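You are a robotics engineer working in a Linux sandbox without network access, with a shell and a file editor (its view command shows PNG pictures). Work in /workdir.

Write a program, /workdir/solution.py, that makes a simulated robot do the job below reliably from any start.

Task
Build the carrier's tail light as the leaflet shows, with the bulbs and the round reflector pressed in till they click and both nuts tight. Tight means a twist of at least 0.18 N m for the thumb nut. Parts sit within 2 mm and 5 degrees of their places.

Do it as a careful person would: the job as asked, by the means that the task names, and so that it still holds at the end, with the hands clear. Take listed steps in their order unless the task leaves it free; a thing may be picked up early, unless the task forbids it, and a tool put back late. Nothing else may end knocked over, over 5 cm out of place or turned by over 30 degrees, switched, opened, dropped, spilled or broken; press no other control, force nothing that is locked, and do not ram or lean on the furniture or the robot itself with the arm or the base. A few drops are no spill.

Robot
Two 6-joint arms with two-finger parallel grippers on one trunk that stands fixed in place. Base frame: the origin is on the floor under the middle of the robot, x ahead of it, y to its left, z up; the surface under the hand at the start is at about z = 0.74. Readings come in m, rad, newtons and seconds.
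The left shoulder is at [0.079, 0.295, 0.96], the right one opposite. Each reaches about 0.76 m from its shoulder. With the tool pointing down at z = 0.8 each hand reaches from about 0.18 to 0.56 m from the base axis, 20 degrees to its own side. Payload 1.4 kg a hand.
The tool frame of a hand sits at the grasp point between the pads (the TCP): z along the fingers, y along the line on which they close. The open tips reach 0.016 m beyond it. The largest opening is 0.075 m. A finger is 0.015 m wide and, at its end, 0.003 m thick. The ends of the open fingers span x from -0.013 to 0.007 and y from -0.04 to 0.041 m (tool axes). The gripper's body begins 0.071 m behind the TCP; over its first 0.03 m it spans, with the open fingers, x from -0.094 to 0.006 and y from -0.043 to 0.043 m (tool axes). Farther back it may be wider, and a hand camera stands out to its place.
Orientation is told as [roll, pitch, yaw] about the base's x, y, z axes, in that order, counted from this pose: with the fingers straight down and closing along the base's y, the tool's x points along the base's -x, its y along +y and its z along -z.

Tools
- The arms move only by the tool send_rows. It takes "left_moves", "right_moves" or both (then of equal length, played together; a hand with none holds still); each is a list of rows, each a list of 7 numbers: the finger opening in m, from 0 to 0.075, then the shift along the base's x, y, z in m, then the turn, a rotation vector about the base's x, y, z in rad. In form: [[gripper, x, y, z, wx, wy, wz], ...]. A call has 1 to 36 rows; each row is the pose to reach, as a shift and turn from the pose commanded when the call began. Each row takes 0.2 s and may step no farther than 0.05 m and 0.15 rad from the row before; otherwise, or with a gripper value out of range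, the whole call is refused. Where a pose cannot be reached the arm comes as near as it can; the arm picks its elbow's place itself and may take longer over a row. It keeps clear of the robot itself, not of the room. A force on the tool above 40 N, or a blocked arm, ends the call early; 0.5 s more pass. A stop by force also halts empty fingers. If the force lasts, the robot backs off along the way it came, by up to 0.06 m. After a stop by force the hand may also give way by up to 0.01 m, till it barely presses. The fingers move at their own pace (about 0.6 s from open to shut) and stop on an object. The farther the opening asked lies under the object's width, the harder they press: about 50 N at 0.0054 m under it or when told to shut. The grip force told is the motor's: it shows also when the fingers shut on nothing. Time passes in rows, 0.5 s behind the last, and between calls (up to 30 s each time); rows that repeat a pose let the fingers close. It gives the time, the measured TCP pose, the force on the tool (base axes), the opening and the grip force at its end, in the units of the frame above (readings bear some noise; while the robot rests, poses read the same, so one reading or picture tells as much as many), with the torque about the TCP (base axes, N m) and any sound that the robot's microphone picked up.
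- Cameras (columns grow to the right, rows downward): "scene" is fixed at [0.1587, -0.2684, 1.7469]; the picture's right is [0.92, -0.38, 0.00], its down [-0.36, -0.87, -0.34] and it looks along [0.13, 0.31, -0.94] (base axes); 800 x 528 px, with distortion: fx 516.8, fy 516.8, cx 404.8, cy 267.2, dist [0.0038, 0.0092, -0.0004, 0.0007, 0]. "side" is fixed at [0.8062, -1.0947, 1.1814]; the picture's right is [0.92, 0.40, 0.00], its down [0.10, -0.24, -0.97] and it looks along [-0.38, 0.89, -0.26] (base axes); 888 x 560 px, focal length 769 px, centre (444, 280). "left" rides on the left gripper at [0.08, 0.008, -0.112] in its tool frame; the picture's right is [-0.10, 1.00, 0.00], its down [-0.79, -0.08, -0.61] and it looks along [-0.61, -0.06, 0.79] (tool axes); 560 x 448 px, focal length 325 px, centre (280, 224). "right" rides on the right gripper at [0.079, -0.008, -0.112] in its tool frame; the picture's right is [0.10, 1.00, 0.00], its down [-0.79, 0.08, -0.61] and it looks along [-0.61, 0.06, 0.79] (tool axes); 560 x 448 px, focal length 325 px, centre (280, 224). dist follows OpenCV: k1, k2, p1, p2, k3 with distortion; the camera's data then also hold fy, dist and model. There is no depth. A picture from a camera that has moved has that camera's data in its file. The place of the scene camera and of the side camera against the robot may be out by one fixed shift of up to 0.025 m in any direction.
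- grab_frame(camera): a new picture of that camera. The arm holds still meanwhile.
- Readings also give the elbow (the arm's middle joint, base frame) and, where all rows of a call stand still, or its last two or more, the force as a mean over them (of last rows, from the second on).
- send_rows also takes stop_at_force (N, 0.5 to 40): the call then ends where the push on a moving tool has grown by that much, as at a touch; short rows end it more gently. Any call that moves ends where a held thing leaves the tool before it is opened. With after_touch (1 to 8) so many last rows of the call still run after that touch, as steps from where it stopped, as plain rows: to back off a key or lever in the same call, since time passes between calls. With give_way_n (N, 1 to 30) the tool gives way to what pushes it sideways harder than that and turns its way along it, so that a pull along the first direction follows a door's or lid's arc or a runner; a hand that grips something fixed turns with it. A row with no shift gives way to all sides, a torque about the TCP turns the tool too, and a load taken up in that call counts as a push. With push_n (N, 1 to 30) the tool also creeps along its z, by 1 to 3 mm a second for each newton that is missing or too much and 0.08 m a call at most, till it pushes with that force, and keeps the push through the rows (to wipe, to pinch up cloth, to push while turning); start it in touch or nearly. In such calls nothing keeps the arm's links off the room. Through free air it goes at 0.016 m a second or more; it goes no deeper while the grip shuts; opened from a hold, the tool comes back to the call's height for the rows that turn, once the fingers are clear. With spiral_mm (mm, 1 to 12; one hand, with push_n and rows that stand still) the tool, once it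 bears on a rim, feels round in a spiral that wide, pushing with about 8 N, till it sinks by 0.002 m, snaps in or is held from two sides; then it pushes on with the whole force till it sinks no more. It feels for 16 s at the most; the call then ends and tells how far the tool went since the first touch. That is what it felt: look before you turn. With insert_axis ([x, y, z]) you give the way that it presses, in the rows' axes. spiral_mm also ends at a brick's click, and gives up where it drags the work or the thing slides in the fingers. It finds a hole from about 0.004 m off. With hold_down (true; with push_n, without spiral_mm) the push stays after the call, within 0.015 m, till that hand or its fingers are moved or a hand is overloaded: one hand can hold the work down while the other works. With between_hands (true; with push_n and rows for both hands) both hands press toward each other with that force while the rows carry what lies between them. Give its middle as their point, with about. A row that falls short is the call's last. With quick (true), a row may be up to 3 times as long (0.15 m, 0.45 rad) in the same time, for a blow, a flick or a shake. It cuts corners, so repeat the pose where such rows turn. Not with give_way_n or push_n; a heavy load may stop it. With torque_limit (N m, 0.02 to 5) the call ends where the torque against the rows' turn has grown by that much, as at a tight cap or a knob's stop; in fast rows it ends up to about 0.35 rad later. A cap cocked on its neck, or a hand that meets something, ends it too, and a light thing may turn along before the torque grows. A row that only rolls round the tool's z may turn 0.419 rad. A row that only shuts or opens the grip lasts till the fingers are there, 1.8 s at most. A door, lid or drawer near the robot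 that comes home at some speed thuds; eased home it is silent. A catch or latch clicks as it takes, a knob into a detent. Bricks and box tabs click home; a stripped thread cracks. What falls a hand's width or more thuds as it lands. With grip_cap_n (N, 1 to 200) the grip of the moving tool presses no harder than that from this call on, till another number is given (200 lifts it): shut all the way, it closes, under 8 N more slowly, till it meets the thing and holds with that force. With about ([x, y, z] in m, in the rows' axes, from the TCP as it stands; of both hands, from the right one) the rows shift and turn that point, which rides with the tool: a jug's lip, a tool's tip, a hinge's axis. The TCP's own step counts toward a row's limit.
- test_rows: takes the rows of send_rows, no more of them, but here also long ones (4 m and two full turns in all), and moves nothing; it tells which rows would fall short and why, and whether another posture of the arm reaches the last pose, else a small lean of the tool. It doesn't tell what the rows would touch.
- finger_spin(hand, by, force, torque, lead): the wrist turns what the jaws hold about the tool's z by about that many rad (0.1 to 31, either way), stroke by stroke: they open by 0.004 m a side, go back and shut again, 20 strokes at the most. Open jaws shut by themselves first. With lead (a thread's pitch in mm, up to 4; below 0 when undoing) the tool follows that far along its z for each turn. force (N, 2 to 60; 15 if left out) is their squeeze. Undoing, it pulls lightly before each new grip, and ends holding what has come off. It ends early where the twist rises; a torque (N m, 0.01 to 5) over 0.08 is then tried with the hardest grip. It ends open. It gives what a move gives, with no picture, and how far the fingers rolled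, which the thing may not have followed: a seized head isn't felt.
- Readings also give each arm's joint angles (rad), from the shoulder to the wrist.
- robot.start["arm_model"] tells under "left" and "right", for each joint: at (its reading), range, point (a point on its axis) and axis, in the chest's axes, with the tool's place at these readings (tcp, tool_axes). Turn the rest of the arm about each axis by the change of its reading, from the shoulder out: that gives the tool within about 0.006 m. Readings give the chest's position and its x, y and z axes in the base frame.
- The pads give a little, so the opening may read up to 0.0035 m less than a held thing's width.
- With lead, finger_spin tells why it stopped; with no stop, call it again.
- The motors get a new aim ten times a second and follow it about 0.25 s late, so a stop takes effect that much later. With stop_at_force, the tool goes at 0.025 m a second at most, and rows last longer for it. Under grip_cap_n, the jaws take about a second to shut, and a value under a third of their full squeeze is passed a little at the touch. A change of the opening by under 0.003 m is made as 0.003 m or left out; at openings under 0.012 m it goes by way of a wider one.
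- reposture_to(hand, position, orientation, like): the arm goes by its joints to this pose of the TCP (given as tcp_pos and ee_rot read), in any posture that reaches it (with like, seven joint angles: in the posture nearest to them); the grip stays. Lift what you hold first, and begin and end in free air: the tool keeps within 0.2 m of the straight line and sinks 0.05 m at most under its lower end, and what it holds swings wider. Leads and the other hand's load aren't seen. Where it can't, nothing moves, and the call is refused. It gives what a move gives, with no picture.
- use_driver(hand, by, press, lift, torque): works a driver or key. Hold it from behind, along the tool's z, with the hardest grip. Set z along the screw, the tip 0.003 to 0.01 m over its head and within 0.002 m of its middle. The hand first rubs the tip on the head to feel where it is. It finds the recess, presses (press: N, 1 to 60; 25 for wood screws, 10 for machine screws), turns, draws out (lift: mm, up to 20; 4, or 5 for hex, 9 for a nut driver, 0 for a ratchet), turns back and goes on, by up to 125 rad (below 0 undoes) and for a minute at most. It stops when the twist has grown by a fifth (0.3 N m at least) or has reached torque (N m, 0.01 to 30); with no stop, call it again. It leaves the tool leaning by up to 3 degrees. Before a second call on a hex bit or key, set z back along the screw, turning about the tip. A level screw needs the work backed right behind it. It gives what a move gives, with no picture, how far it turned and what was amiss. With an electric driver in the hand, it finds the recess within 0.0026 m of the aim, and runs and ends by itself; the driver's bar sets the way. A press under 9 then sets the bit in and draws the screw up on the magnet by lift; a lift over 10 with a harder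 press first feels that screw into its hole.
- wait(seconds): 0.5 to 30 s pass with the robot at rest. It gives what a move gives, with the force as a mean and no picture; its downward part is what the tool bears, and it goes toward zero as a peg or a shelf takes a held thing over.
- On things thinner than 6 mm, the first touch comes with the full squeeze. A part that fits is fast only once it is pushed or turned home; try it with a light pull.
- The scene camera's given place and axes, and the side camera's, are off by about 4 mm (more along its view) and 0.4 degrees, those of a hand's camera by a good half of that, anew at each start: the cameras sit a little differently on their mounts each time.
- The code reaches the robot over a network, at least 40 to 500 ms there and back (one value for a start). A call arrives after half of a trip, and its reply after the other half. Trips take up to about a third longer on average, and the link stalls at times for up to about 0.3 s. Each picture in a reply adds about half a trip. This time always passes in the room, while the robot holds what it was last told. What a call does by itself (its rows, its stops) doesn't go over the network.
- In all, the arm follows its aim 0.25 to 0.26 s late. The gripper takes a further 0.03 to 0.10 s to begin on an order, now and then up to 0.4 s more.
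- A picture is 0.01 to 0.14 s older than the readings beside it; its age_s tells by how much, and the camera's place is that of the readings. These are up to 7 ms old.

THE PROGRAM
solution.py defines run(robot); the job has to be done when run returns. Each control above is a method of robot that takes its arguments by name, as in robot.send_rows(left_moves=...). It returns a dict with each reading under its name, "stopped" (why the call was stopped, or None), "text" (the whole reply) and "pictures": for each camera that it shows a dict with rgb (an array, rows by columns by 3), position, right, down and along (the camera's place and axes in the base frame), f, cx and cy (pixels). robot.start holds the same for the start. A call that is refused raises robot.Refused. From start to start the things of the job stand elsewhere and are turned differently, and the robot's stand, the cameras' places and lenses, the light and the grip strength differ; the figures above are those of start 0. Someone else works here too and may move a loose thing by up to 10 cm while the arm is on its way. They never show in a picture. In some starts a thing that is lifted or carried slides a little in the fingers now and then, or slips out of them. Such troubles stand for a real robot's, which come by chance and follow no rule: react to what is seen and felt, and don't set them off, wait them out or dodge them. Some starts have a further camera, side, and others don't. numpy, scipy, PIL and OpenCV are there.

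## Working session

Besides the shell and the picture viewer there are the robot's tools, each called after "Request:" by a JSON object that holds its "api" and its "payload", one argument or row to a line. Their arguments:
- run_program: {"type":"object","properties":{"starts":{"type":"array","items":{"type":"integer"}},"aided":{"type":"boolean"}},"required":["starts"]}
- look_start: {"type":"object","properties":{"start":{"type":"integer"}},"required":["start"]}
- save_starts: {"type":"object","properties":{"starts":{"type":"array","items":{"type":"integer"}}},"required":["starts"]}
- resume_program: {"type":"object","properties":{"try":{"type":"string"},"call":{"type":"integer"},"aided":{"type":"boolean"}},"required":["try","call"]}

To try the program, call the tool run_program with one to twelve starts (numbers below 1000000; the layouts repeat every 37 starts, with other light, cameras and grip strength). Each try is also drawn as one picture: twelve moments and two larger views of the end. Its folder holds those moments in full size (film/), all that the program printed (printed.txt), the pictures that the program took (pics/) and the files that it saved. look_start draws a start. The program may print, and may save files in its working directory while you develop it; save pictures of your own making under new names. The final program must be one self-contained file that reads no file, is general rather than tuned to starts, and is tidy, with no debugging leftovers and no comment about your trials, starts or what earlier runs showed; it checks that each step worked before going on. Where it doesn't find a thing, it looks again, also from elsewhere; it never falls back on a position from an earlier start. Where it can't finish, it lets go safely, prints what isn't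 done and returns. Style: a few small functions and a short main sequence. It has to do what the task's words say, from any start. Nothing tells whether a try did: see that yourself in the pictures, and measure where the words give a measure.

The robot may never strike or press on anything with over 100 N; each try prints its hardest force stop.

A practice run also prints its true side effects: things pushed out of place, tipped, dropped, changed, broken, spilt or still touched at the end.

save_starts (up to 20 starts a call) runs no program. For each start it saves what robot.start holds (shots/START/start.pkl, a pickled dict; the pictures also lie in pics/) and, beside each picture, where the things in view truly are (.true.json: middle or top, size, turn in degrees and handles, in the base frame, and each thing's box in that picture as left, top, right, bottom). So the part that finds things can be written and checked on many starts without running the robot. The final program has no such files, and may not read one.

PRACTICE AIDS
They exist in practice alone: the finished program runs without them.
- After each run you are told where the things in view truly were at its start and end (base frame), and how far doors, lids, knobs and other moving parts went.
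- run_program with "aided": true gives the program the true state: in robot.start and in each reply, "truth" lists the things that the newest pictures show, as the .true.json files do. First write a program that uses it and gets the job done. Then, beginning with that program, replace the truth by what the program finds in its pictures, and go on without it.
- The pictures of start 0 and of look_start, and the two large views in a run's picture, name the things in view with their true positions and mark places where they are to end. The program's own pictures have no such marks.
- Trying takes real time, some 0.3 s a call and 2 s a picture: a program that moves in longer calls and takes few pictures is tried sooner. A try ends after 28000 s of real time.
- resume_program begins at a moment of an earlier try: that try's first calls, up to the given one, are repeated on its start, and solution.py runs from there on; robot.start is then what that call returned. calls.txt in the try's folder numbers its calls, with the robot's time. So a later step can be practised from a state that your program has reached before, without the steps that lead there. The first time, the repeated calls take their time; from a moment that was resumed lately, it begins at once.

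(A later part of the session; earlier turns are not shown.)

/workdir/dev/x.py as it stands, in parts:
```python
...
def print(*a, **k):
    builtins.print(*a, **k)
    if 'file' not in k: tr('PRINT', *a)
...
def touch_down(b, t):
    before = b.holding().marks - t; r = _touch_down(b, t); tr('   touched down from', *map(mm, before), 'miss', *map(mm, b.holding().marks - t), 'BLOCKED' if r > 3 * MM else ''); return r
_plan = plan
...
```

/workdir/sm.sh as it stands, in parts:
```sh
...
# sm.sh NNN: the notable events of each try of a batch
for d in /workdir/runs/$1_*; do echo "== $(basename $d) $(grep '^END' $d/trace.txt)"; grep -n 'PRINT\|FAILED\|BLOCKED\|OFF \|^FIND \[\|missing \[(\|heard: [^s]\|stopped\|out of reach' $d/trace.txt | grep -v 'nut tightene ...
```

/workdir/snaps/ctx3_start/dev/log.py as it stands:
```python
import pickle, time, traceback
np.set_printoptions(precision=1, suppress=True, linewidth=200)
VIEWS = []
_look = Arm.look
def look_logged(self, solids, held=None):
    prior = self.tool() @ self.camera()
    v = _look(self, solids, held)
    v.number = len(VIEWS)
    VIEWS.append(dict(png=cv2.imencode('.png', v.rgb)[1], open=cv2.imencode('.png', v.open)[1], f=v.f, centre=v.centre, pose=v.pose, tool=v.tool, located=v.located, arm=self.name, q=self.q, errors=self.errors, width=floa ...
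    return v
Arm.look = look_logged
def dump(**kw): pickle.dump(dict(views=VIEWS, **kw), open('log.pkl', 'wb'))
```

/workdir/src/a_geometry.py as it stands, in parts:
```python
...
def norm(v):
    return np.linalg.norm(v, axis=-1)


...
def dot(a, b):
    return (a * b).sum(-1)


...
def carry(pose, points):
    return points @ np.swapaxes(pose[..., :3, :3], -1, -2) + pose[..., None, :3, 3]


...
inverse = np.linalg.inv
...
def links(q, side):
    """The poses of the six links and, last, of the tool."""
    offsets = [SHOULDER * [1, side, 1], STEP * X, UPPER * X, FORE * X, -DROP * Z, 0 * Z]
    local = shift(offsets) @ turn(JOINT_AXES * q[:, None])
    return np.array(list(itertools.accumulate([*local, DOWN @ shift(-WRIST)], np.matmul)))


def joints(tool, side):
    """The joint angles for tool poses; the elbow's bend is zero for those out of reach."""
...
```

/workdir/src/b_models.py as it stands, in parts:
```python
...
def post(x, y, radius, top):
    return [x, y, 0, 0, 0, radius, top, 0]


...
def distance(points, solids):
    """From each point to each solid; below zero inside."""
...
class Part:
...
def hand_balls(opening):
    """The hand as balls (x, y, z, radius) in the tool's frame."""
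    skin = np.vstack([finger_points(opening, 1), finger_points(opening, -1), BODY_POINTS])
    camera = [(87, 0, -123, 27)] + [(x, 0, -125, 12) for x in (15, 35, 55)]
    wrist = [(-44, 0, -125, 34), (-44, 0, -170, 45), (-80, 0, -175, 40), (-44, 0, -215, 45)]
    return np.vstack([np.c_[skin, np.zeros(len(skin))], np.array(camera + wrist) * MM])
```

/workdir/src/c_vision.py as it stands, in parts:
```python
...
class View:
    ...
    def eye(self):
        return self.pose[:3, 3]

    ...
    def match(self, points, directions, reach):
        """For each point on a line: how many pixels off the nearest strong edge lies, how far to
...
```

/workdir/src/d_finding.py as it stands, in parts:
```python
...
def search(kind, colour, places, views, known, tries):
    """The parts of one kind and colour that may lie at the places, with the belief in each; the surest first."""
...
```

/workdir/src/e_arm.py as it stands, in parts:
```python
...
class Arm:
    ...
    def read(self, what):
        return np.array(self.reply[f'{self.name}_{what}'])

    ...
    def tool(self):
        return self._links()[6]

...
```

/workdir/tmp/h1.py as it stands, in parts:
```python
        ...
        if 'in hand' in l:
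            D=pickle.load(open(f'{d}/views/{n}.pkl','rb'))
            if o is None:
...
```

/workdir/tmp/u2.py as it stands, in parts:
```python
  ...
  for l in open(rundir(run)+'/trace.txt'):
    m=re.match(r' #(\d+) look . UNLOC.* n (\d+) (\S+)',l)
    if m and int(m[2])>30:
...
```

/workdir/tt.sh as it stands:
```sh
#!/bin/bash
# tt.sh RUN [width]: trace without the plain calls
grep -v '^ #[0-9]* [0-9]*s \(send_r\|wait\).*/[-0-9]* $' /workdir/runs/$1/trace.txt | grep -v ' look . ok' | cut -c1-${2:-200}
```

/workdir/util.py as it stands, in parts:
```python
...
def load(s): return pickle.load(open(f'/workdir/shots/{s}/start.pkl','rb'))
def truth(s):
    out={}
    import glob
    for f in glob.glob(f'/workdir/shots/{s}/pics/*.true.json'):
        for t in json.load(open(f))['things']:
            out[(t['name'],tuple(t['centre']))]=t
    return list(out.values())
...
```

Request:
{"api": "run_program", "payload": {
  "starts": [7,8],
  "aided": true
}}

```text
start 7: the program ran to its end; ended at 93 s after 900 calls; force stops 0; side effects: none; picture: runs/030_start7/film.png
truly, at the start (base frame, m): reflector cup middle [0.463, 0.322, 0.76], turned -90.0 degrees; orange lens middle [0.206, 0.229, 0.773], turned 124.0 degrees; reflector cup middle [0.609, 0.295, 0.751], turned -126.0 degrees; red lens middle [0.21, 0.114, 0.773], turned 95.0 degrees; reflector cup middle [0.347, 0.265, 0.76], turned -49.0 degrees; red lens middle [0.217, -0.267, 0.773], turned -15.0 degrees; reflector cup middle [0.282, 0.286, 0.76], turned 179.0 degrees; white lens middle [0.24, -0.061, 0.773], turned -121.0 degrees; reflector cup middle [0.208, 0.024, 0.76], turned 103.0 degrees; red lens middle [0.197, 0.325, 0.773], turned -28.0 degrees; lens bezel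 middle [0.47, 0.02, 0.763], turned -90.0 degrees; push-fit bulb middle [0.4, -0.206, 0.767], turned -90.0 degrees; push-fit bulb middle [0.502, -0.201, 0.758], turned -98.0 degrees; push-fit bulb middle [0.435, -0.287, 0.758], turned 177.0 degrees; push-fit bulb middle [0.345, -0.227, 0.767], turned -90.0 degrees; push-fit bulb middle [0.287, -0.323, 0.749], turned -83.0 degrees
truly, at the end (base frame, m): reflector cup middle [0.463, 0.322, 0.76], turned -90.0 degrees; orange lens middle [0.206, 0.229, 0.773], turned 124.0 degrees; reflector cup middle [0.609, 0.295, 0.751], turned -126.0 degrees; red lens middle [0.21, 0.114, 0.773], turned 95.0 degrees; reflector cup middle [0.347, 0.265, 0.76], turned -49.0 degrees; red lens middle [0.217, -0.267, 0.773], turned -15.0 degrees; reflector cup middle [0.282, 0.286, 0.76], turned 179.0 degrees; white lens middle [0.24, -0.061, 0.773], turned -121.0 degrees; reflector cup middle [0.208, 0.024, 0.76], turned 103.0 degrees; red lens middle [0.197, 0.325, 0.773], turned -28.0 degrees; lens bezel middle [0.47, 0.02, 0.763], turned -90.0 degrees; push-fit bulb middle [0.4, -0.206, 0.767], turned -90.0 degrees; push-fit bulb middle [0.502, -0.201, 0.758], turned -98.0 degrees; push-fit bulb middle [0.435, -0.287, 0.758], turned 177.0 degrees; push-fit bulb middle [0.345, -0.227, 0.767], turned -90.0 degrees; push-fit bulb middle [0.287, -0.323, 0.749], turned -83.0 degrees
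every row is in reach
right hand would fall short: row 2 (row 2: the arm would meet the robot's body; short by 0.011 m and 0.0 rad; no clear posture reaches the last pose from here; it does with the tool turned by [0.384, 0.297, 0.192] rad about the base axes)
left hand would fall short: row 2 (row 2: the arm would meet the robot's body; short by 0.083 m and 0.0 rad; no clear posture reaches the last pose from here)
right hand would fall short: row 1, 2 (row 1: joint 4 at its end (1 is at the shoulder); short by 0.019 m and 0.175 rad; no clear posture reaches the last pose from here; it does with the tool turned by [0.209, 0.489, 0.0] rad about the base axes)
left hand would fall short: row 1, 2 (row 1: joint 4 at its end (1 is at the shoulder); short by 0.182 m and 0.995 rad; another posture of the arm reaches the last pose)
right hand would fall short: row 2 (row 2: the arm would meet the robot's body; short by 0.005 m and 0.0 rad; no clear posture reaches the last pose from here; it does with the tool turned by [-0.14, 0.227, -0.017] rad about the base axes)
every row is in reach
900

start 8: the program ran to its end; ended at 92 s after 900 calls; force stops 0; side effects: none; picture: runs/030_start8/film.png
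truly, at the start (base frame, m): reflector cup middle [0.705, 0.283, 0.751], turned 90.0 degrees; orange lens middle [0.307, 0.218, 0.773], turned 54.0 degrees; reflector cup middle [0.555, 0.294, 0.76], turned 61.0 degrees; red lens middle [0.295, 0.121, 0.773], turned 167.0 degrees; reflector cup middle [0.445, 0.264, 0.76], turned -153.0 degrees; red lens middle [0.329, -0.162, 0.773], turned -90.0 degrees; reflector cup middle [0.348, -0.005, 0.76], turned 64.0 degrees; white lens middle [0.329, -0.078, 0.773], turned -90.0 degrees; reflector cup middle [0.413, 0.359, 0.757], turned 3.0 degrees; red lens middle [0.318, 0.345, 0.773], turned 101.0 degrees; lens bezel middle [0.57, 0.02, 0.763], turned -90.0 degrees; push-fit bulb middle [0.5, -0.206, 0.767], turned -90.0 degrees; push-fit bulb middle [0.605, -0.191, 0.758], turned -89.0 degrees; push-fit bulb middle [0.5, -0.29, 0.767], turned -90.0 degrees; push-fit bulb middle [0.432, -0.302, 0.758], turned -15.0 degrees; push-fit bulb middle [0.322, -0.303, 0.758], turned 13.0 degrees
truly, at the end (base frame, m): reflector cup middle [0.705, 0.283, 0.751], turned 90.0 degrees; orange lens middle [0.307, 0.218, 0.773], turned 54.0 degrees; reflector cup middle [0.555, 0.294, 0.76], turned 61.0 degrees; red lens middle [0.295, 0.121, 0.773], turned 167.0 degrees; reflector cup middle [0.445, 0.264, 0.76], turned -153.0 degrees; red lens middle [0.329, -0.162, 0.773], turned -90.0 degrees; reflector cup middle [0.348, -0.005, 0.76], turned 64.0 degrees; white lens middle [0.329, -0.078, 0.773], turned -90.0 degrees; reflector cup middle [0.413, 0.359, 0.757], turned 3.0 degrees; red lens middle [0.318, 0.345, 0.773], turned 101.0 degrees; lens bezel middle [0.57, 0.02, 0.763], turned -90.0 degrees; push-fit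 bulb middle [0.5, -0.206, 0.767], turned -90.0 degrees; push-fit bulb middle [0.605, -0.191, 0.758], turned -89.0 degrees; push-fit bulb middle [0.5, -0.29, 0.767], turned -90.0 degrees; push-fit bulb middle [0.432, -0.302, 0.758], turned -15.0 degrees; push-fit bulb middle [0.322, -0.303, 0.758], turned 13.0 degrees
every row is in reach
every row is in reach
every row is in reach
right hand would fall short: row 1, 2 (row 1: joint 6 at its end (1 is at the shoulder); short by 0.006 m and 0.175 rad; no clear posture reaches the last pose from here)
left hand would fall short: row 2 (row 2: the arm would meet the robot's body; short by 0.023 m and 0.0 rad; no clear posture reaches the last pose from here)
every row is in reach
left hand would fall short: row 1 (row 1: joint 4 at its end (1 is at the shoulder); short by 0.054 m and 0.401 rad; another posture of the arm reaches the last pose)
900
```

```bash
cd /workdir && cat > tmp/k1.py <<'E'
from dv import *
import re
from scipy.optimize import minimize
D=[d for s in (7,8) for d in pickle.load(open(f'runs/030_start{s}/probe.pkl','rb'))]
S=[]
for side,T,w,t in D:
    if t.startswith('every') or re.search(r'short: row 1 \(',t): S.append((side,T,w,0,0))
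    elif re.search(r"short: row 2 \(row 2: the arm would meet",t): S.append((side,T,w,1,float(re.search(r'short by ([0-9.]+)',t)[1])))
print(len(D),len(S),sum(s[3] for s in S))
pickle.dump(S,open('tmp/k1.pkl','wb'))
lab=np.array([s[3] for s in S]); short=np.array([s[4] for s in S])
B=[(carry(T,hand_balls(w)[:,:3])*[1,side,1],hand_balls(w)[:,3]) for side,T,w,_,_ in S]
P=np.array([b[0] for b in B]); R=B[0][1]
def gap(p): 
    sol=np.array([[0,0,p[0],p[1],0,p[3],p[2],0],post(.06,.3,p[4],p[5])])
    return (distance(P,sol).min(-1)-R).min(1)
def err(p):
    g=gap(p); return np.mean(np.log1p(np.exp(np.clip((2*lab-1)*g/.003,-30,30))))
p0=[.175,.42,.875,0,.04,.95]
g=gap(p0); print('now: blocked but clear by my model',((g>0)&(lab==1)).sum(),'free but not',((g<0)&(lab==0)).sum())
r=minimize(err,p0,method='Nelder-Mead',options=dict(maxfev=400,initial_simplex=np.vstack([p0,p0+np.eye(6)*.025])))
g=gap(r.x); print(r.x*1e3,r.fun,((g>0)&(lab==1)).sum(),((g<0)&(lab==0)).sum())
for k in np.argsort(-(2*lab-1)*g)[:25]:
    side,T,w,l,s=S[k]; print(l,'gap %.0f short %.0f'%(g[k]*1e3,s*1e3),T[:3,3]*[1,side,1]*1e3,'x',T[:3,0]*[1,side,1],'z',T[:3,2]*[1,side,1],w)
E
time ./py tmp/k1.py
```

```text
1800 1441 528
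now: blocked but clear by my model 66 free but not 138
[168.6 438.9 858.6   0.3  63.2 988.1] 0.3055565318265744 59 70
1 gap 67 short 59 [253.5  78.1 888.6] x [-0.9  0.3 -0.1] z [ 0.2  0.2 -1. ] 0.075
1 gap 58 short 118 [180.4 111.3 940.8] x [-0.8  0.6 -0.1] z [ 0.4  0.4 -0.8] 0.03
1 gap 51 short 69 [189.1  79.3 923.7] x [-0.7 -0.5 -0.4] z [ 0.3  0.4 -0.9] 0.0
1 gap 48 short 109 [231.5  55.  906.2] x [-0.7  0.7  0. ] z [-0.1 -0.1 -1. ] 0.075
1 gap 48 short 85 [220.8  29.9 904.3] x [-0.8  0.6 -0.1] z [ 0.3  0.2 -0.9] 0.03
0 gap -32 short 0 [209.8 250.9 788.5] x [-0.8  0.5 -0.1] z [ 0.2  0.1 -1. ] 0.075
0 gap -30 short 0 [205.1 233.8 917.3] x [-0.4  0.8 -0.4] z [ 0.5 -0.2 -0.9] 0.075
1 gap 30 short 19 [159.2 317.6 918.1] x [-1.  -0.1  0. ] z [-0. -0. -1.] 0.075
0 gap -27 short 0 [172.3 206.8 808.3] x [-1.   0.1  0.3] z [-0.3 -0.7 -0.7] 0.06
1 gap 27 short 5 [188.9 299.1 903.8] x [0.4 0.9 0.2] z [-0.1  0.3 -1. ] 0.0
1 gap 22 short 9 [233.1 347.1 832.5] x [ 0.1 -1.  -0. ] z [ 0.4  0.  -0.9] 0.0
1 gap 20 short 59 [222.   45.3 820.3] x [0.3 1.  0.2] z [-0.2  0.2 -1. ] 0.0
1 gap 19 short 5 [191.2 445.5 873. ] x [-0.6  0.7 -0.3] z [ 0.3 -0.1 -1. ] 0.0
1 gap 17 short 13 [195.5 217.1 819.6] x [-0.3 -0.9 -0.1] z [-0.2  0.2 -1. ] 0.0
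1 gap 16 short 11 [150.4 165.7 932.6] x [-0.1 -0.9  0.3] z [-0.2 -0.3 -0.9] 0.0
0 gap -16 short 0 [191.8 334.  756.5] x [-1.   0.3  0.1] z [-0.  0. -1.] 0.03
0 gap -15 short 0 [206.7  65.2 756.7] x [-0.6 -0.8 -0.1] z [-0.2  0.3 -0.9] 0.06
1 gap 15 short 14 [195.7 382.1 843.4] x [-0.2 -1.  -0.2] z [-0.   0.2 -1. ] 0.0
1 gap 14 short 11 [193.5 346.6 848.8] x [-0.6 -0.8 -0.1] z [-0.2  0.2 -0.9] 0.0
0 gap -14 short 0 [178.5 171.5 755.8] x [-0.9  0.3  0.4] z [-0.3  0.2 -0.9] 0.06
1 gap 13 short 10 [170.1 353.5 907.9] x [-0.7  0.7 -0. ] z [ 0.  0. -1.] 0.0
1 gap 13 short 114 [194.  -78.5 838.7] x [-0.6 -0.7  0.4] z [-0.4 -0.2 -0.9] 0.0
1 gap 13 short 7 [155.2 227.2 934.3] x [-0.5 -0.8  0.3] z [-0.1 -0.3 -0.9] 0.03
1 gap 12 short 6 [163.4 480.9 856.9] x [ 0.9 -0.4 -0. ] z [ 0.1  0.3 -0.9] 0.03
1 gap 12 short 6 [214.4 267.  769. ] x [-0.3  1.  -0.1] z [-0.1 -0.1 -1. ] 0.03
real	0m15.085s
user	0m12.681s
sys	0m2.132s
```

```bash
cd /workdir && cat > tmp/k2.py <<'E'
from dv import *
from scipy.optimize import least_squares
S=pickle.load(open('tmp/k1.pkl','rb'))
lab=np.array([s[3] for s in S]); short=np.array([s[4] for s in S]); W=np.array([s[2] for s in S])
M=np.diag([1,-1,1,1.])
T=np.array([s[1] if s[0]>0 else M@s[1]@M for s in S])
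Q=joints(T,1); L=np.array([links(q,1) for q in Q])
def seg(p,a,b):
    t=np.clip(dot(p-a,b-a)/dot(b-a,b-a),0,1); return norm(p-a-t[...,None]*(b-a))
def gaps(p):
    H=p[8:].reshape(-1,3); C=carry(T,np.c_[H[:,0],0*H[:,0],H[:,1]])
    u=np.maximum(C-[p[0],p[1],p[2]],0)
    slab=norm(u)+np.minimum((C-p[:3]).max(-1),0)
    col=seg(C,np.array([.06,.3,.8]),np.array([.06,.3,p[3]]))-p[4]
    up=seg(C,L[:,1,None,:3,3],L[:,2,None,:3,3])-p[5]
    pole=norm(C[...,:2]-[p[6],0])-p[7]
    return np.stack([slab,col,up,pole],-1)-H[:,2,None]
def gap(p): return gaps(p).min((1,2))
def res(p):
    g=gap(p); m=(2*lab-1)*g/.002
    return np.r_[np.sqrt(2*np.log1p(np.log1p(np.exp(np.clip(m,-30,30))))),(p-p0)/.05]
best=None
rng=np.random.default_rng(0)
for trial in range(6):
    p0=np.array([.14,.41,.82,.96,.045,.04,0,.03, 0,0,.04, -.02,-.04,.045, -.044,-.09,.06, -.044,-.17,.055, .08,-.115,.045, -.07,-.07,.04])+rng.normal(0,.008,26)*(trial>0)
    r=least_squares(res,p0,x_scale=.01,max_nfev=60)
    g=gap(r.x); print(round(r.cost,1),((g>0)&(lab==1)).sum(),((g<0)&(lab==0)).sum(),(r.x*1e3).round().astype(int))
    if best is None or r.cost<best.cost: best=r
g=gap(best.x); G=gaps(best.x)
import collections
print(collections.Counter(np.unravel_index(G[k].argmin(),G[k].shape) for k in np.flatnonzero((lab==1)&(short<.02))))
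for k in np.argsort(-(2*lab-1)*g)[:14]:
    print(lab[k],'gap %.0f short %.0f'%(g[k]*1e3,short[k]*1e3),T[k,:3,3]*1e3,'x',T[k,:3,0],'z',T[k,:3,2],W[k],np.unravel_index(G[k].argmin(),G[k].shape),Q[k])
E
time ./py tmp/k2.py 2>&1 | sed 's/np.int64//g'
```

```text
150.2 48 46 [ 156  417  847  960   30   36  -14   16  -20  -25   56  -20  -40   45  -44  -90   60  -44 -170   55   70 -127   38  -40  -77   78]
154.1 47 49 [ 154  415  845  961   45   35   -8   32  -20  -25   58  -38  -74   79  -43  -76   79  -30  -91   73   69 -127   41  -59  -67   30]
150.4 48 47 [ 155  416  846  976   27   35  -31   34  -20  -25   57  -24  -37   43  -40  -76   79  -53 -167   49   71 -127   39  -57  -44   41]
152.7 48 47 [ 154  415  847  959   43   34  -37   38  -20  -27   59  -16  -40   54  -49 -107   66  -40  -78   81   72 -128   40  -62  -71   31]
147.6 47 46 [ 155  416  847  965   27   35  -16   20  -20  -26   58  -26  -29   50  -40  -77   80  -17 -145   62   78 -123   32  -68  -75   32]
148.6 46 44 [ 156  417  848  976   35   37  -20   15  -20  -26   56  -40  -76   78  -42  -85   58  -20 -143   63   78 -123   31  -80  -95   67]
Counter({((0), (0)): 62, ((2), (0)): 36, ((2), (2)): 17, ((4), (2)): 14, ((4), (0)): 9, ((3), (2)): 3})
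1 gap 74 short 59 [253.5  78.1 888.6] x [-0.9  0.3 -0.1] z [ 0.2  0.2 -1. ] 0.075 ((0), (0)) [-0.9  1.3  1.6  0.3  0.3  0.6]
1 gap 69 short 109 [231.5  55.  906.2] x [-0.7  0.7  0. ] z [-0.1 -0.1 -1. ] 0.075 ((0), (0)) [-0.9  1.3  1.6  0.3 -0.2  0.1]
1 gap 64 short 118 [180.4 111.3 940.8] x [-0.8  0.6 -0.1] z [ 0.4  0.4 -0.8] 0.03 ((0), (0)) [-1.3  1.4  1.6 -0.1  0.6  0.8]
1 gap 59 short 69 [189.1  79.3 923.7] x [-0.7 -0.5 -0.4] z [ 0.3  0.4 -0.9] 0.0 ((0), (0)) [-1.1  1.4  1.7 -0.   0.4  1.9]
1 gap 55 short 85 [220.8  29.9 904.3] x [-0.8  0.6 -0.1] z [ 0.3  0.2 -0.9] 0.03 ((0), (0)) [-1.1  1.1  1.4  0.1  0.3  0.6]
0 gap -28 short 0 [160.7 377.8 862.4] x [ 0.6 -0.7  0.3] z [-0.2 -0.6 -0.8] 0.03 ((0), (0)) [ 1.1  1.3  2.1  0.1 -0.1  1.1]
1 gap 17 short 114 [206.9  36.  783.4] x [-0.8  0.4  0.3] z [-0.2  0.2 -0.9] 0.075 ((0), (0)) [-1.   0.8  1.4  0.3 -0.   0.5]
1 gap 16 short 6 [163.4 480.9 856.9] x [ 0.9 -0.4 -0. ] z [ 0.1  0.3 -0.9] 0.03 ((0), (0)) [ 1.3  2.1  2.5  0.8 -0.   1.5]
1 gap 15 short 5 [191.2 445.5 873. ] x [-0.6  0.7 -0.3] z [ 0.3 -0.1 -1. ] 0.0 ((0), (0)) [ 0.9  1.9  2.3  0.5 -0.3 -1.7]
0 gap -14 short 0 [172.8 419.8 771.7] x [-0.8 -0.6  0.2] z [-0.2 -0.1 -1. ] 0.06 ((0), (0)) [ 0.7  1.2  2.1  0.7  0.1 -0.1]
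0 gap -14 short 0 [172.3 206.8 808.3] x [-1.   0.1  0.3] z [-0.3 -0.7 -0.7] 0.06 ((0), (0)) [ 0.1  1.2  2.3  0.7 -0.7 -0.2]
0 gap -13 short 0 [176.8 384.3 791.1] x [-1.  -0.1  0.2] z [-0.1 -0.4 -0.9] 0.0 ((0), (0)) [ 0.7  1.2  2.2  0.6 -0.2 -0.6]
1 gap 13 short 109 [260.2   5.5 788.6] x [-0.9  0.3 -0.2] z [ 0.2 -0.2 -1. ] 0.075 ((4), (0)) [-0.9  1.1  1.8  1.  -0.   0.6]
1 gap 12 short 7 [199.5 265.  861.4] x [-0.2  0.9 -0.2] z [-0.2 -0.3 -0.9] 0.06 ((0), (0)) [-0.2  1.7  2.2  0.3 -0.3 -1.2]
real	0m15.361s
user	0m14.224s
sys	0m1.104s
```

```bash
cd /workdir && cat > tmp/k3.py <<'E'
from dv import *
from scipy.optimize import least_squares
S=[s for s in pickle.load(open('tmp/k1.pkl','rb')) if not (s[4]>.04 and s[1][1,3]*s[0]<.13)]
lab=np.array([s[3] for s in S]); short=np.array([s[4] for s in S]); W=np.array([s[2] for s in S])
M=np.diag([1,-1,1,1.])
T=np.array([s[1] if s[0]>0 else M@s[1]@M for s in S])
Q=joints(T,1); L=np.array([links(q,1) for q in Q])
def seg(p,a,b):
    t=np.clip(dot(p-a,b-a)/dot(b-a,b-a),0,1); return norm(p-a-t[...,None]*(b-a))
def gaps(p):
    H=p[5:].reshape(-1,4); H=np.vstack([H,H*[1,-1,1,1]]); C=carry(T,H[:,:3])
    u=np.maximum(C-p[:3],0)
    slab=norm(u)+np.minimum((C-p[:3]).max(-1),0)
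    col=seg(C,np.array([.06,.3,.8]),np.array([.06,.3,.96]))-p[3]
    up=seg(C,L[:,1,None,:3,3],L[:,2,None,:3,3])-p[4]
    return np.stack([slab,col,up],-1)-H[:,3,None]
def gap(p): return gaps(p).min((1,2))
def res(p):
    g=gap(p); m=(2*lab-1)*g/.0015
    return np.r_[np.sqrt(2*np.log1p(np.log1p(np.exp(np.clip(m,-30,30))))),(p-p0)/.05]
best=None
rng=np.random.default_rng(0)
for trial in range(8):
    p0=np.array([.14,.41,.83,.04,.035, 0,.035,.01,.03, -.02,.04,-.03,.04, -.08,.04,-.07,.04, -.044,.01,-.17,.055, .08,.01,-.12,.04, 0,.04,-.08,.03])
    p0=p0+rng.normal(0,.008,len(p0))*(trial>0)
    r=least_squares(res,p0,x_scale=.01,max_nfev=60)
    g=gap(r.x); print(round(r.cost,1),((g>0)&(lab==1)).sum(),((g<0)&(lab==0)).sum(),(r.x*1e3).round().astype(int))
    if best is None or r.cost<best.cost: best=r
g=gap(best.x); G=gaps(best.x)
import collections
print(collections.Counter(np.unravel_index(G[k].argmin(),G[k].shape) for k in np.flatnonzero((lab==1)&(short<.02))))
for k in np.argsort(-(2*lab-1)*g)[:10]:
    print(lab[k],'gap %.0f short %.0f'%(g[k]*1e3,short[k]*1e3),T[k,:3,3]*1e3,'x',T[k,:3,0],'z',T[k,:3,2],W[k],np.unravel_index(G[k].argmin(),G[k].shape))
for w in (0,.03,.06,.075): print(w,((g>0)&(lab==1)&(W==w)).sum(),((g<0)&(lab==0)&(W==w)).sum())
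E
time ./py tmp/k3.py 2>&1 | sed 's/np.int64//g'
```

```text
49.0 12 14 [ 153  426  854   34   36   -1   38    4   17  -15   37  -43   35  -76   46  -67   30  -44   10 -170   54   78    6 -130   31  -11   41  -63   35]
50.1 12 13 [ 152  426  855   43   36   -1   38    3   17  -15   39  -47   36  -76   46  -67   30  -34   12 -159   50   79    6 -129   30   -7   42  -70   32]
53.0 14 14 [ 151  423  854   32   35   -2   37    1   21   -4   44  -50   29  -69   41  -67   38  -55    6 -162   56   81    8 -128   30  -13   38  -73   38]
50.2 16 15 [ 148  422  852   28   31    0   40    4   19  -18   31  -53   41  -75   46  -68   35    1    1 -168   60   85    8 -126   29  -16   35  -53   46]
50.9 13 18 [ 153  427  858   41   36   -2   38   -2   19  -40   41  -40   21  -73   45  -69   32    3    1 -144   58   87  -11 -126   21   -5   46  -55   27]
49.4 12 14 [ 152  425  854   42   35    0   39    4   17  -12   32  -35   34  -70   41  -67   37  -29   15 -160   49   78    3 -130   33   -7   46  -64   30]
55.2 14 15 [ 151  426  855   52   30    0   38    2   18  -15   40  -50   38  -76   45  -67   31  -54   18 -171   52   87   -5 -126   26    5   35  -85   18]
52.6 15 15 [ 151  425  856   43   35    0   38    1   18  -17   38  -55   41  -76   46  -69   31  -45   -6 -175   60   80    5 -130   30   -4   32  -86   18]
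Counter({((6), (0)): 23, ((0), (0)): 21, ((7), (0)): 14, ((8), (0)): 12, ((1), (0)): 9, ((4), (0)): 9, ((11), (0)): 9, ((4), (2)): 8, ((10), (2)): 7, ((5), (0)): 6, ((2), (0)): 5, ((11), (2)): 5, ((2), (2)): 4, ((1), (2)): 2, ((7), (2)): 2, ((4), (1)): 1, ((10), (0)): 1, ((3), (2)): 1, ((8), (2)): 1, ((5), (2)): 1})
0 gap -18 short 0 [205.1 233.8 917.3] x [-0.4  0.8 -0.4] z [ 0.5 -0.2 -0.9] 0.075 ((10), (2))
0 gap -14 short 0 [219.2 334.9 924.3] x [-0.9  0.3 -0.3] z [ 0.4  0.2 -0.9] 0.0 ((10), (2))
1 gap 6 short 5 [188.9 299.1 903.8] x [0.4 0.9 0.2] z [-0.1  0.3 -1. ] 0.0 ((7), (2))
0 gap -6 short 0 [178.5 171.5 755.8] x [-0.9  0.3  0.4] z [-0.3  0.2 -0.9] 0.06 ((6), (0))
1 gap 6 short 4 [199.4 402.4 858.5] x [-0.7  0.6 -0.3] z [ 0.4  0.1 -0.9] 0.03 ((7), (0))
0 gap -6 short 0 [182.1 317.9 925.7] x [ 0.   0.9 -0.3] z [ 0.  -0.3 -0.9] 0.06 ((7), (2))
0 gap -5 short 0 [239.3 210.7 851.7] x [ 0.3 -0.9  0.4] z [ 0.2 -0.4 -0.9] 0.03 ((2), (0))
0 gap -4 short 0 [206.1 129.6 838.6] x [-0.2  0.9  0.4] z [-0.1  0.4 -0.9] 0.06 ((7), (0))
0 gap -4 short 0 [203.9 384.  844.3] x [-0.   1.   0.3] z [-0.2  0.3 -0.9] 0.06 ((6), (0))
0 gap -2 short 0 [158.6 414.8 878.1] x [-0.9 -0.4  0. ] z [-0.1  0.1 -1. ] 0.0 ((10), (2))
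0 4 2
0.03 3 4
0.06 3 6
0.075 2 2
real	0m30.866s
user	0m27.775s
sys	0m2.879s
```

```bash
cd /workdir; cat > tmp/h2.py <<'E'
from dv import *
import re
for d in sorted(glob.glob('/workdir/runs/%s_*'%sys.argv[1])):
    run=os.path.basename(d); T=open(d+'/trace.txt').read().split('\n'); s=int(run.split('start')[1]); rows=[]; picks=0
    o=np.array([t['centre'] for t in truth(s%37) if t['name']=='lens bezel'][0])*[1,1,0]-[.097,0,0]
    for k,l in enumerate(T):
        m=re.match(r' #(\d+) look',l)
        if m: n=int(m[1])
        if l.startswith('PLAN'): last=None; stage=0; picks+=1; touched=False
        if 'step [' in l or 'touched down' in l: touched=True
        if 'in hand' in l:
            D=pickle.load(open(f'{d}/views/{n}.pkl','rb')); kind=D['held'][0]; tool=D['tool']
            c=[np.array(t['centre'])-o for t in D['truth'] if t['name'].endswith(kind)]
            if not c: continue
            c=min(c,key=lambda c:norm(c-carry(tool,Part(*D['held']).middle)[0])); p=carry(inverse(tool),c)[0]
            step=p-(last if last is not None else Part(*D['held']).middle); last=p; stage+=1
            if norm(step)>.003 and not touched: rows.append('%s#%d.%d%s g%s'%(kind,n,stage,np.round(step*1e3).astype(int),np.round(-tool[2,:3]*10).astype(int)))
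    print(run,picks,'picks:',' | '.join(rows).replace('  ',' ').replace('[ ','['))
E
./py tmp/h2.py 029; grep -c 'left the tool' runs/029_*/trace.txt
```

```text
029_start10 43 picks: bulb#427.1[-3 0 4] g[-5 3 8]
029_start11 34 picks: bezel#1172.1[3 4 1] g[5 0 9] | bezel#1175.2[-2 -3 -4] g[5 0 9] | bezel#1278.1[4 0 4] g[1 0 10] | bezel#1572.1[3 0 2] g[1 0 10]
029_start12 24 picks: 
029_start14 37 picks: cup#231.1[1 0 3] g[6 0 8] | cup#236.2[-2 3 1] g[5 0 9] | bulb#665.1[-1 0 3] g[6 0 8] | bezel#1397.1[-4 1 22] g[-2 0 10] | bezel#1426.1[-1 3 3] g[0 0 10] | bezel#1428.2[2 -3 -1] g[0 0 10] | bezel#1475.1[-2 2 2] g[0 0 10] | bezel#1580.1[0 2 3] g[0 0 10]
029_start7 33 picks: 
029_start8 27 picks: cup#102.1[4 0 -1] g[3 -2 9] | lens#1159.2[-2 0 2] g[0 0 10] | lens#1211.1[2 -1 3] g[0 0 10] | lens#1213.2[-3 1 -1] g[0 0 10] | bezel#1272.1[-2 5 2] g[-4 -1 9]
029_start9 38 picks: 
runs/029_start10/trace.txt:0
runs/029_start11/trace.txt:0
runs/029_start12/trace.txt:0
runs/029_start14/trace.txt:2
runs/029_start7/trace.txt:0
runs/029_start8/trace.txt:1
runs/029_start9/trace.txt:0
```

```bash
cd /workdir && ./tt.sh 029_start7 200 | grep -v ' look ' | sed -n 5,14p; sed -n 68,84p runs/028_start7/trace.txt | cut -c1-150; grep -h -B1 'left the tool' runs/029_*/trace.txt | cut -c1-250
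```

```text
   examined cup chrome [-90.9 265.9 760.1] tilt 0 belief 0.60 moved 0.3 ['cup[-91.0 266.0 760.0] t0 z[0.749, 0.771]']
PLAN cup[-90.8 265.9 749.1] ax(-0.3 0.2) chrome -> cup[0.0 112.0 769.0] ax(0.0 0.0) left cost 0.1 lean 5 width 37 tool z [-0.08, -0.0, -1.0]
   hover belief cup 0.48 [-91.3 266.2 760.1]
   approached [-92.7 266.2 763.2] miss [0.0 -0.3 0.9]
   in hand cup[-3.8 -0.1 25.8] ax(5.5 1.0) moved [-0.4 0.2 -0.4] belief 0.47  mid [-87.5 265.8 791.3] tilt 2 ['cup[-87.0 266.0 791.0] t1 z[0.779, 0.802]']
   in hand cup[-3.9 0.0 26.1] ax(4.5 1.0) moved [-0.3 0.1 0.2] belief 0.43  mid [0.2 109.8 808.0] tilt 1 ['cup[0.0 110.0 807.0] t1 z[0.796, 0.819]']
   approached [0.0 112.0 784.4] miss [-0.5 0.1 0.1]
   in hand cup[-3.8 0.2 26.2] ax(4.4 1.2) moved [-0.0 0.2 0.1] belief 0.38  mid [-0.1 111.5 795.6] tilt 1 ['cup[0.0 111.0 795.0] t1 z[0.783, 0.806]']
   step [-5.0] to mouth [-0.3 -0.1 1.2]
   step [-5.0] to mouth [-0.2 0.7 -4.3]
 #62 93s send_r l n2 [-0.3 0.0 -8.0]  tcp[281.8 286.9 776.5] F[0.4 0.4 0.6] T-0.02 w50.0/0 
 #63 94s send_r l n1 [-2.7 0.1 0.8]  tcp[280.1 286.5 776.3] F[ 0.2 -0.6  0.1] T-0.06 w50.0/0 
 #64 94s send_r l n1 [1.1 0.5 -0.3]  tcp[279.8 287.5 776.0] F[0.5 0.4 0.3] T-0.01 w50.0/0 
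 #65 95s send_r l n1 [0.9 -0.0 -0.3]  tcp[279.5 287.4 775.7] F[-1.6 -0.6  1.3] T0.01 w50.0/0 
 #66 96s send_r l n1 [1.1 -0.1 -0.3]  tcp[280.1 287.1 775.0] F[-1.6 -0.1  0.9] T-0.04 w50.0/0 
 #67 97s send_r l n1 [0.5 -0.0 -0.2]  tcp[280.1 287.2 775.0] F[ 0.  -0.1  0.3] T-0.02 w50.0/0 
 #68 98s send_r l n1 [0.5 -0.0 -0.2]  tcp[281.8 287.1 774.4] F[0.3 0.5 0.3] T0.02 w50.0/0 
   approached [-92.9 266.2 763.3] miss [1.1 -0.0 -0.7]
 #69 99s send_r l n2 [0.0 0.0 0.0] {'grip_cap_n': 45} tcp[281.7 287.4 774.5] F[ 0.5 -0.1 -0.6] T0.03 w35.5/41 
 #70 100s send_r l n3 [4.7 -0.3 33.6]  tcp[284.9 286.6 805.5] F[ 3.2  0.6 -1.7] T-0.07 w35.5/41 
 #71 look l ok tool [-87.5 266.2 805.8] corr [0.5 0.2 -0.0] n 112 0.92
   in hand cup[-1.5 0.1 25.4] ax(5.0 0.2) moved [0.0 0.2 -0.1] belief 0.48  mid [-87.9 266.4 791.4] tilt 2 ['cup[-88.0 266.0 791.0] t1 z[0.779, 0.802]
 #72 103s send_r l n7 [88.5 -157.0 12.6]  tcp[373.1 131.9 820.3] F[-8.1  5.3  0.5] T-0.01 w35.4/40 
 #73 look l ok tool [0.2 111.2 820.4] corr [0.4 -0.3 0.6] n 308 0.90
   in hand cup[-0.1 0.2 26.1] ax(1.8 0.1) moved [0.8 0.0 0.7] belief 0.33 OFF 4.5 mid [-1.0 112.2 805.4] tilt 3 ['cup[0.0 112.0 801.0] t0 z[0.79, 0.81
 #74 104s send_r l n1 [-0.5 0.4 2.5]  tcp[373.5 131.4 819.9] F[ 7.  -5.2 -1.1] T0.07 w35.4/40 
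 #75 look l ok tool [-0.5 111.3 819.9] corr [-0.8 0.3 -0.2] n 305 0.88
 #1393 1622s send_r r n2 [0.0 0.0 0.0] {'grip_cap_n': 200} tcp[473.3 -78.7 791.2] F[0.2 0.5 1. ] T-0.06 w56.9/57 
 #1394 1623s send_r r n3 [2.8 0.5 36.0]  tcp[472.4 -79.6 807.8] F[-0.2 -1.1 -0.1] T0.00 w45.4/57 stopped in row 3 (right hand): the held thing left the tool; the commanded pose is now the measured one
PRINT trying again: stopped in row 3 (right hand): the held thing left the tool; the commanded pose is now the measured one
--
   in hand bezel[45.6 6.6 43.1] ax(24.6 1.3) moved [-0.0 -0.0 0.1] belief 0.10  mid [91.0 2.9 777.7] tilt 3 ['bezel[91.0 3.0 778.0] t2 z[0.77, 0.787]']
 #1275 1443s send_r l n15 [-242.1 92.1 -28.5]  tcp[542.2 98.6 854.6] F[-1.5  0.   0.4] T0.01 w0.0/42 stopped in row 4 (left hand): the held thing left the tool; the commanded pose is now the measured one
```

```bash
cd /workdir && ./tt.sh 029_start14 210 | grep -v ' look \|step \[\|approached' | awk '/CHECKPOINT.*lens3/{p=1} p' | head -48
```

```text
CHECKPOINT 1145 lens3 cpu 101
   examined lens white [-131.9 -65.0 773.5] tilt 0 belief 0.70 moved 0.3 ['lens[-132.0 -65.0 773.0] t0 z[0.749, 0.797]']
PLAN lens[-131.9 -65.0 749.5] ax(0.0 0.1) white -> lens[0.0 -56.0 763.0] ax(0.0 0.0) right cost 0.1 lean 0 width 45 tool z [-0.0, -0.0, -1.0]
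   hover belief lens 0.64 [-132.1 -65.0 773.6]
   in hand lens[-0.8 -0.1 45.5] ax(-0.9 0.3) moved [0.5 0.0 0.1] belief 0.63  mid [-129.8 -63.7 805.2] tilt 0 ['lens[-129.0 -64.0 804.0] t0 z[0.78, 0.829]']
   in hand lens[-0.6 -0.2 45.2] ax(-1.0 0.4) moved [0.1 -0.0 -0.3] belief 0.58  mid [-0.2 -55.7 826.9] tilt 1 ['lens[0.0 -56.0 828.0] t1 z[0.803, 0.852]']
   in hand lens[-0.7 -0.2 45.2] ax(-0.8 0.4) moved [-0.0 -0.0 -0.0] belief 0.59  mid [0.0 -55.8 793.5] tilt 0 ['lens[0.0 -56.0 794.0] t1 z[0.769, 0.818]']
   touched down from [0.4 0.5 0.5] miss [0.4 -0.1 -0.2] 
   inserted lens calls 22
CHECKPOINT 1186 lens3 cpu 103
   examined lens white [0.3 -56.6 787.1] tilt 0 belief 0.66 moved 0.6 ['lens[0.0 -56.0 787.0] t0 z[0.763, 0.811]']
CHECKPOINT 1191 lens2 cpu 104
   examined lens orange [-177.0 192.4 772.9] tilt 1 belief 0.69 moved 0.3 ['lens[-177.0 192.0 773.0] t0 z[0.749, 0.797]']
PLAN lens[-176.6 192.2 748.9] ax(-0.8 0.4) orange -> lens[0.0 112.0 763.0] ax(0.0 0.0) left cost 0.1 lean 0 width 45 tool z [0.01, -0.01, -1.0]
   hover belief lens 0.72 [-176.7 192.2 772.9]
   in hand lens[-1.2 -1.0 46.1] ax(-0.6 -0.3) moved [0.0 -1.2 0.0] belief 0.68  mid [-175.9 190.4 802.9] tilt 0 ['lens[-176.0 190.0 802.0] t1 z[0.778, 0.826]']
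   in hand lens[-0.8 -0.6 45.9] ax(-1.2 -0.5) moved [0.1 0.4 -0.2] belief 0.60 OFF 3.4 mid [-1.1 110.9 830.1] tilt 1 ['lens[-2.0 110.0 827.0] t1 z[0.803, 0.852]']
   in hand lens[-2.1 -0.6 49.0] ax(-1.2 -0.6) moved [-0.1 0.3 -0.0] belief 0.45  mid [-1.3 112.0 790.7] tilt 1 ['lens[-1.0 113.0 793.0] t1 z[0.768, 0.817]']
   touched down from [0.8 -0.7 -0.1] miss [0.5 -0.4 -1.8] 
   inserted lens calls 26
CHECKPOINT 1237 lens2 cpu 105
   examined lens orange [0.0 111.8 787.8] tilt 0 belief 0.64 moved 2.4 ['lens[0.0 112.0 787.0] t0 z[0.763, 0.811]']
CHECKPOINT 1243 lens1 cpu 105
   examined lens red [-77.9 352.5 767.1] tilt 13 belief 0.68 moved 1.6 ['lens[-78.0 352.0 769.0] t12 z[0.738, 0.799]']
PLAN lens[-77.9 347.1 743.7] ax(-0.0 12.9) red -> lens[0.0 56.0 763.0] ax(0.0 0.0) left cost 0.4 lean -15 width 45 tool z [0.26, -0.2, -0.95]
   hover belief lens 0.66 [-76.5 351.1 767.3]
   in hand lens[7.2 -0.6 41.5] ax(-15.1 -0.6) moved [0.0 -1.0 -0.6] belief 0.58  mid [-75.6 351.6 795.6] tilt 13 ['lens[-77.0 352.0 797.0] t12 z[0.766, 0.827]']
   in hand lens[8.9 -1.1 41.1] ax(-17.6 -0.4) moved [0.7 -0.3 -0.1] belief 0.40  mid [-0.1 56.2 829.8] tilt 2 ['lens[0.0 56.0 830.0] t4 z[0.804, 0.856]']
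   in hand lens[8.8 -1.3 40.9] ax(-17.7 -0.2) moved [-0.1 -0.1 -0.2] belief 0.44  mid [1.6 55.4 798.6] tilt 3 ['lens[2.0 56.0 799.0] t4 z[0.773, 0.825]']
   touched down from [-0.3 0.0 0.4] miss [0.2 -0.7 -0.1] 
   inserted lens calls 25
CHECKPOINT 1290 lens1 cpu 107
   examined lens red [-0.4 58.1 788.0] tilt 3 belief 0.57 moved 3.7 ['lens[0.0 57.0 787.0] t0 z[0.763, 0.811]']
CHECKPOINT 1295 bezel1 cpu 107
   examined bezel  [97.0 1.2 763.2] tilt 0 belief 0.55 moved 1.2 ['bezel[97.0 0.0 763.0] t0 z[0.759, 0.768]']
PLAN bezel[97.0 1.2 758.7] ax(-0.1 0.1)  -> bezel[0.0 0.0 766.0] ax(0.0 0.0) right cost 2.5 lean 25 width 58 tool z [0.0, 0.42, -0.91]
   hover belief bezel 0.11 [96.6 1.1 763.2]
PRINT trying again: the bezel is not where it was
CHECKPOINT 1300 bezel1 cpu 108
   examined bezel  [96.7 0.5 763.9] tilt 0 belief 0.67 moved 1.0 ['bezel[97.0 0.0 763.0] t0 z[0.759, 0.768]']
PLAN bezel[96.7 0.5 759.4] ax(0.0 -0.1)  -> bezel[0.0 0.0 766.0] ax(0.0 0.0) right cost 2.7 lean 25 width 58 tool z [0.0, 0.42, -0.91]
   hover belief bezel 0.63 [96.6 -0.4 763.9]
   in hand bezel[23.8 -0.5 27.2] ax(24.2 -0.2) moved [0.7 -0.3 0.1] belief 0.50  mid [94.9 -1.7 788.3] tilt 1 ['bezel[96.0 -2.0 787.0] t1 z[0.78, 0.794]']
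   in hand bezel[23.6 -0.3 27.6] ax(24.3 -0.2) moved [-0.2 0.3 0.4] belief 0.57  mid [0.6 -6.5 823.5] tilt 2 ['bezel[1.0 -7.0 823.0] t1 z[0.815, 0.832]']
   in hand bezel[23.6 -0.3 27.6] ax(24.3 -0.2) moved [-0.0 -0.0 0.0] belief 0.55  mid [0.5 0.4 819.3] tilt 1 ['bezel[1.0 0.0 819.0] t1 z[0.811, 0.827]']
   touched down from [-0.6 0.0 34.5] [-0.9 0.0 32.9] miss [-0.1 0.2 5.8] [-0.6 0.2 3.8] BLOCKED
   inserted bezel calls 27
CHECKPOINT 1355 bezel1 cpu 110
```

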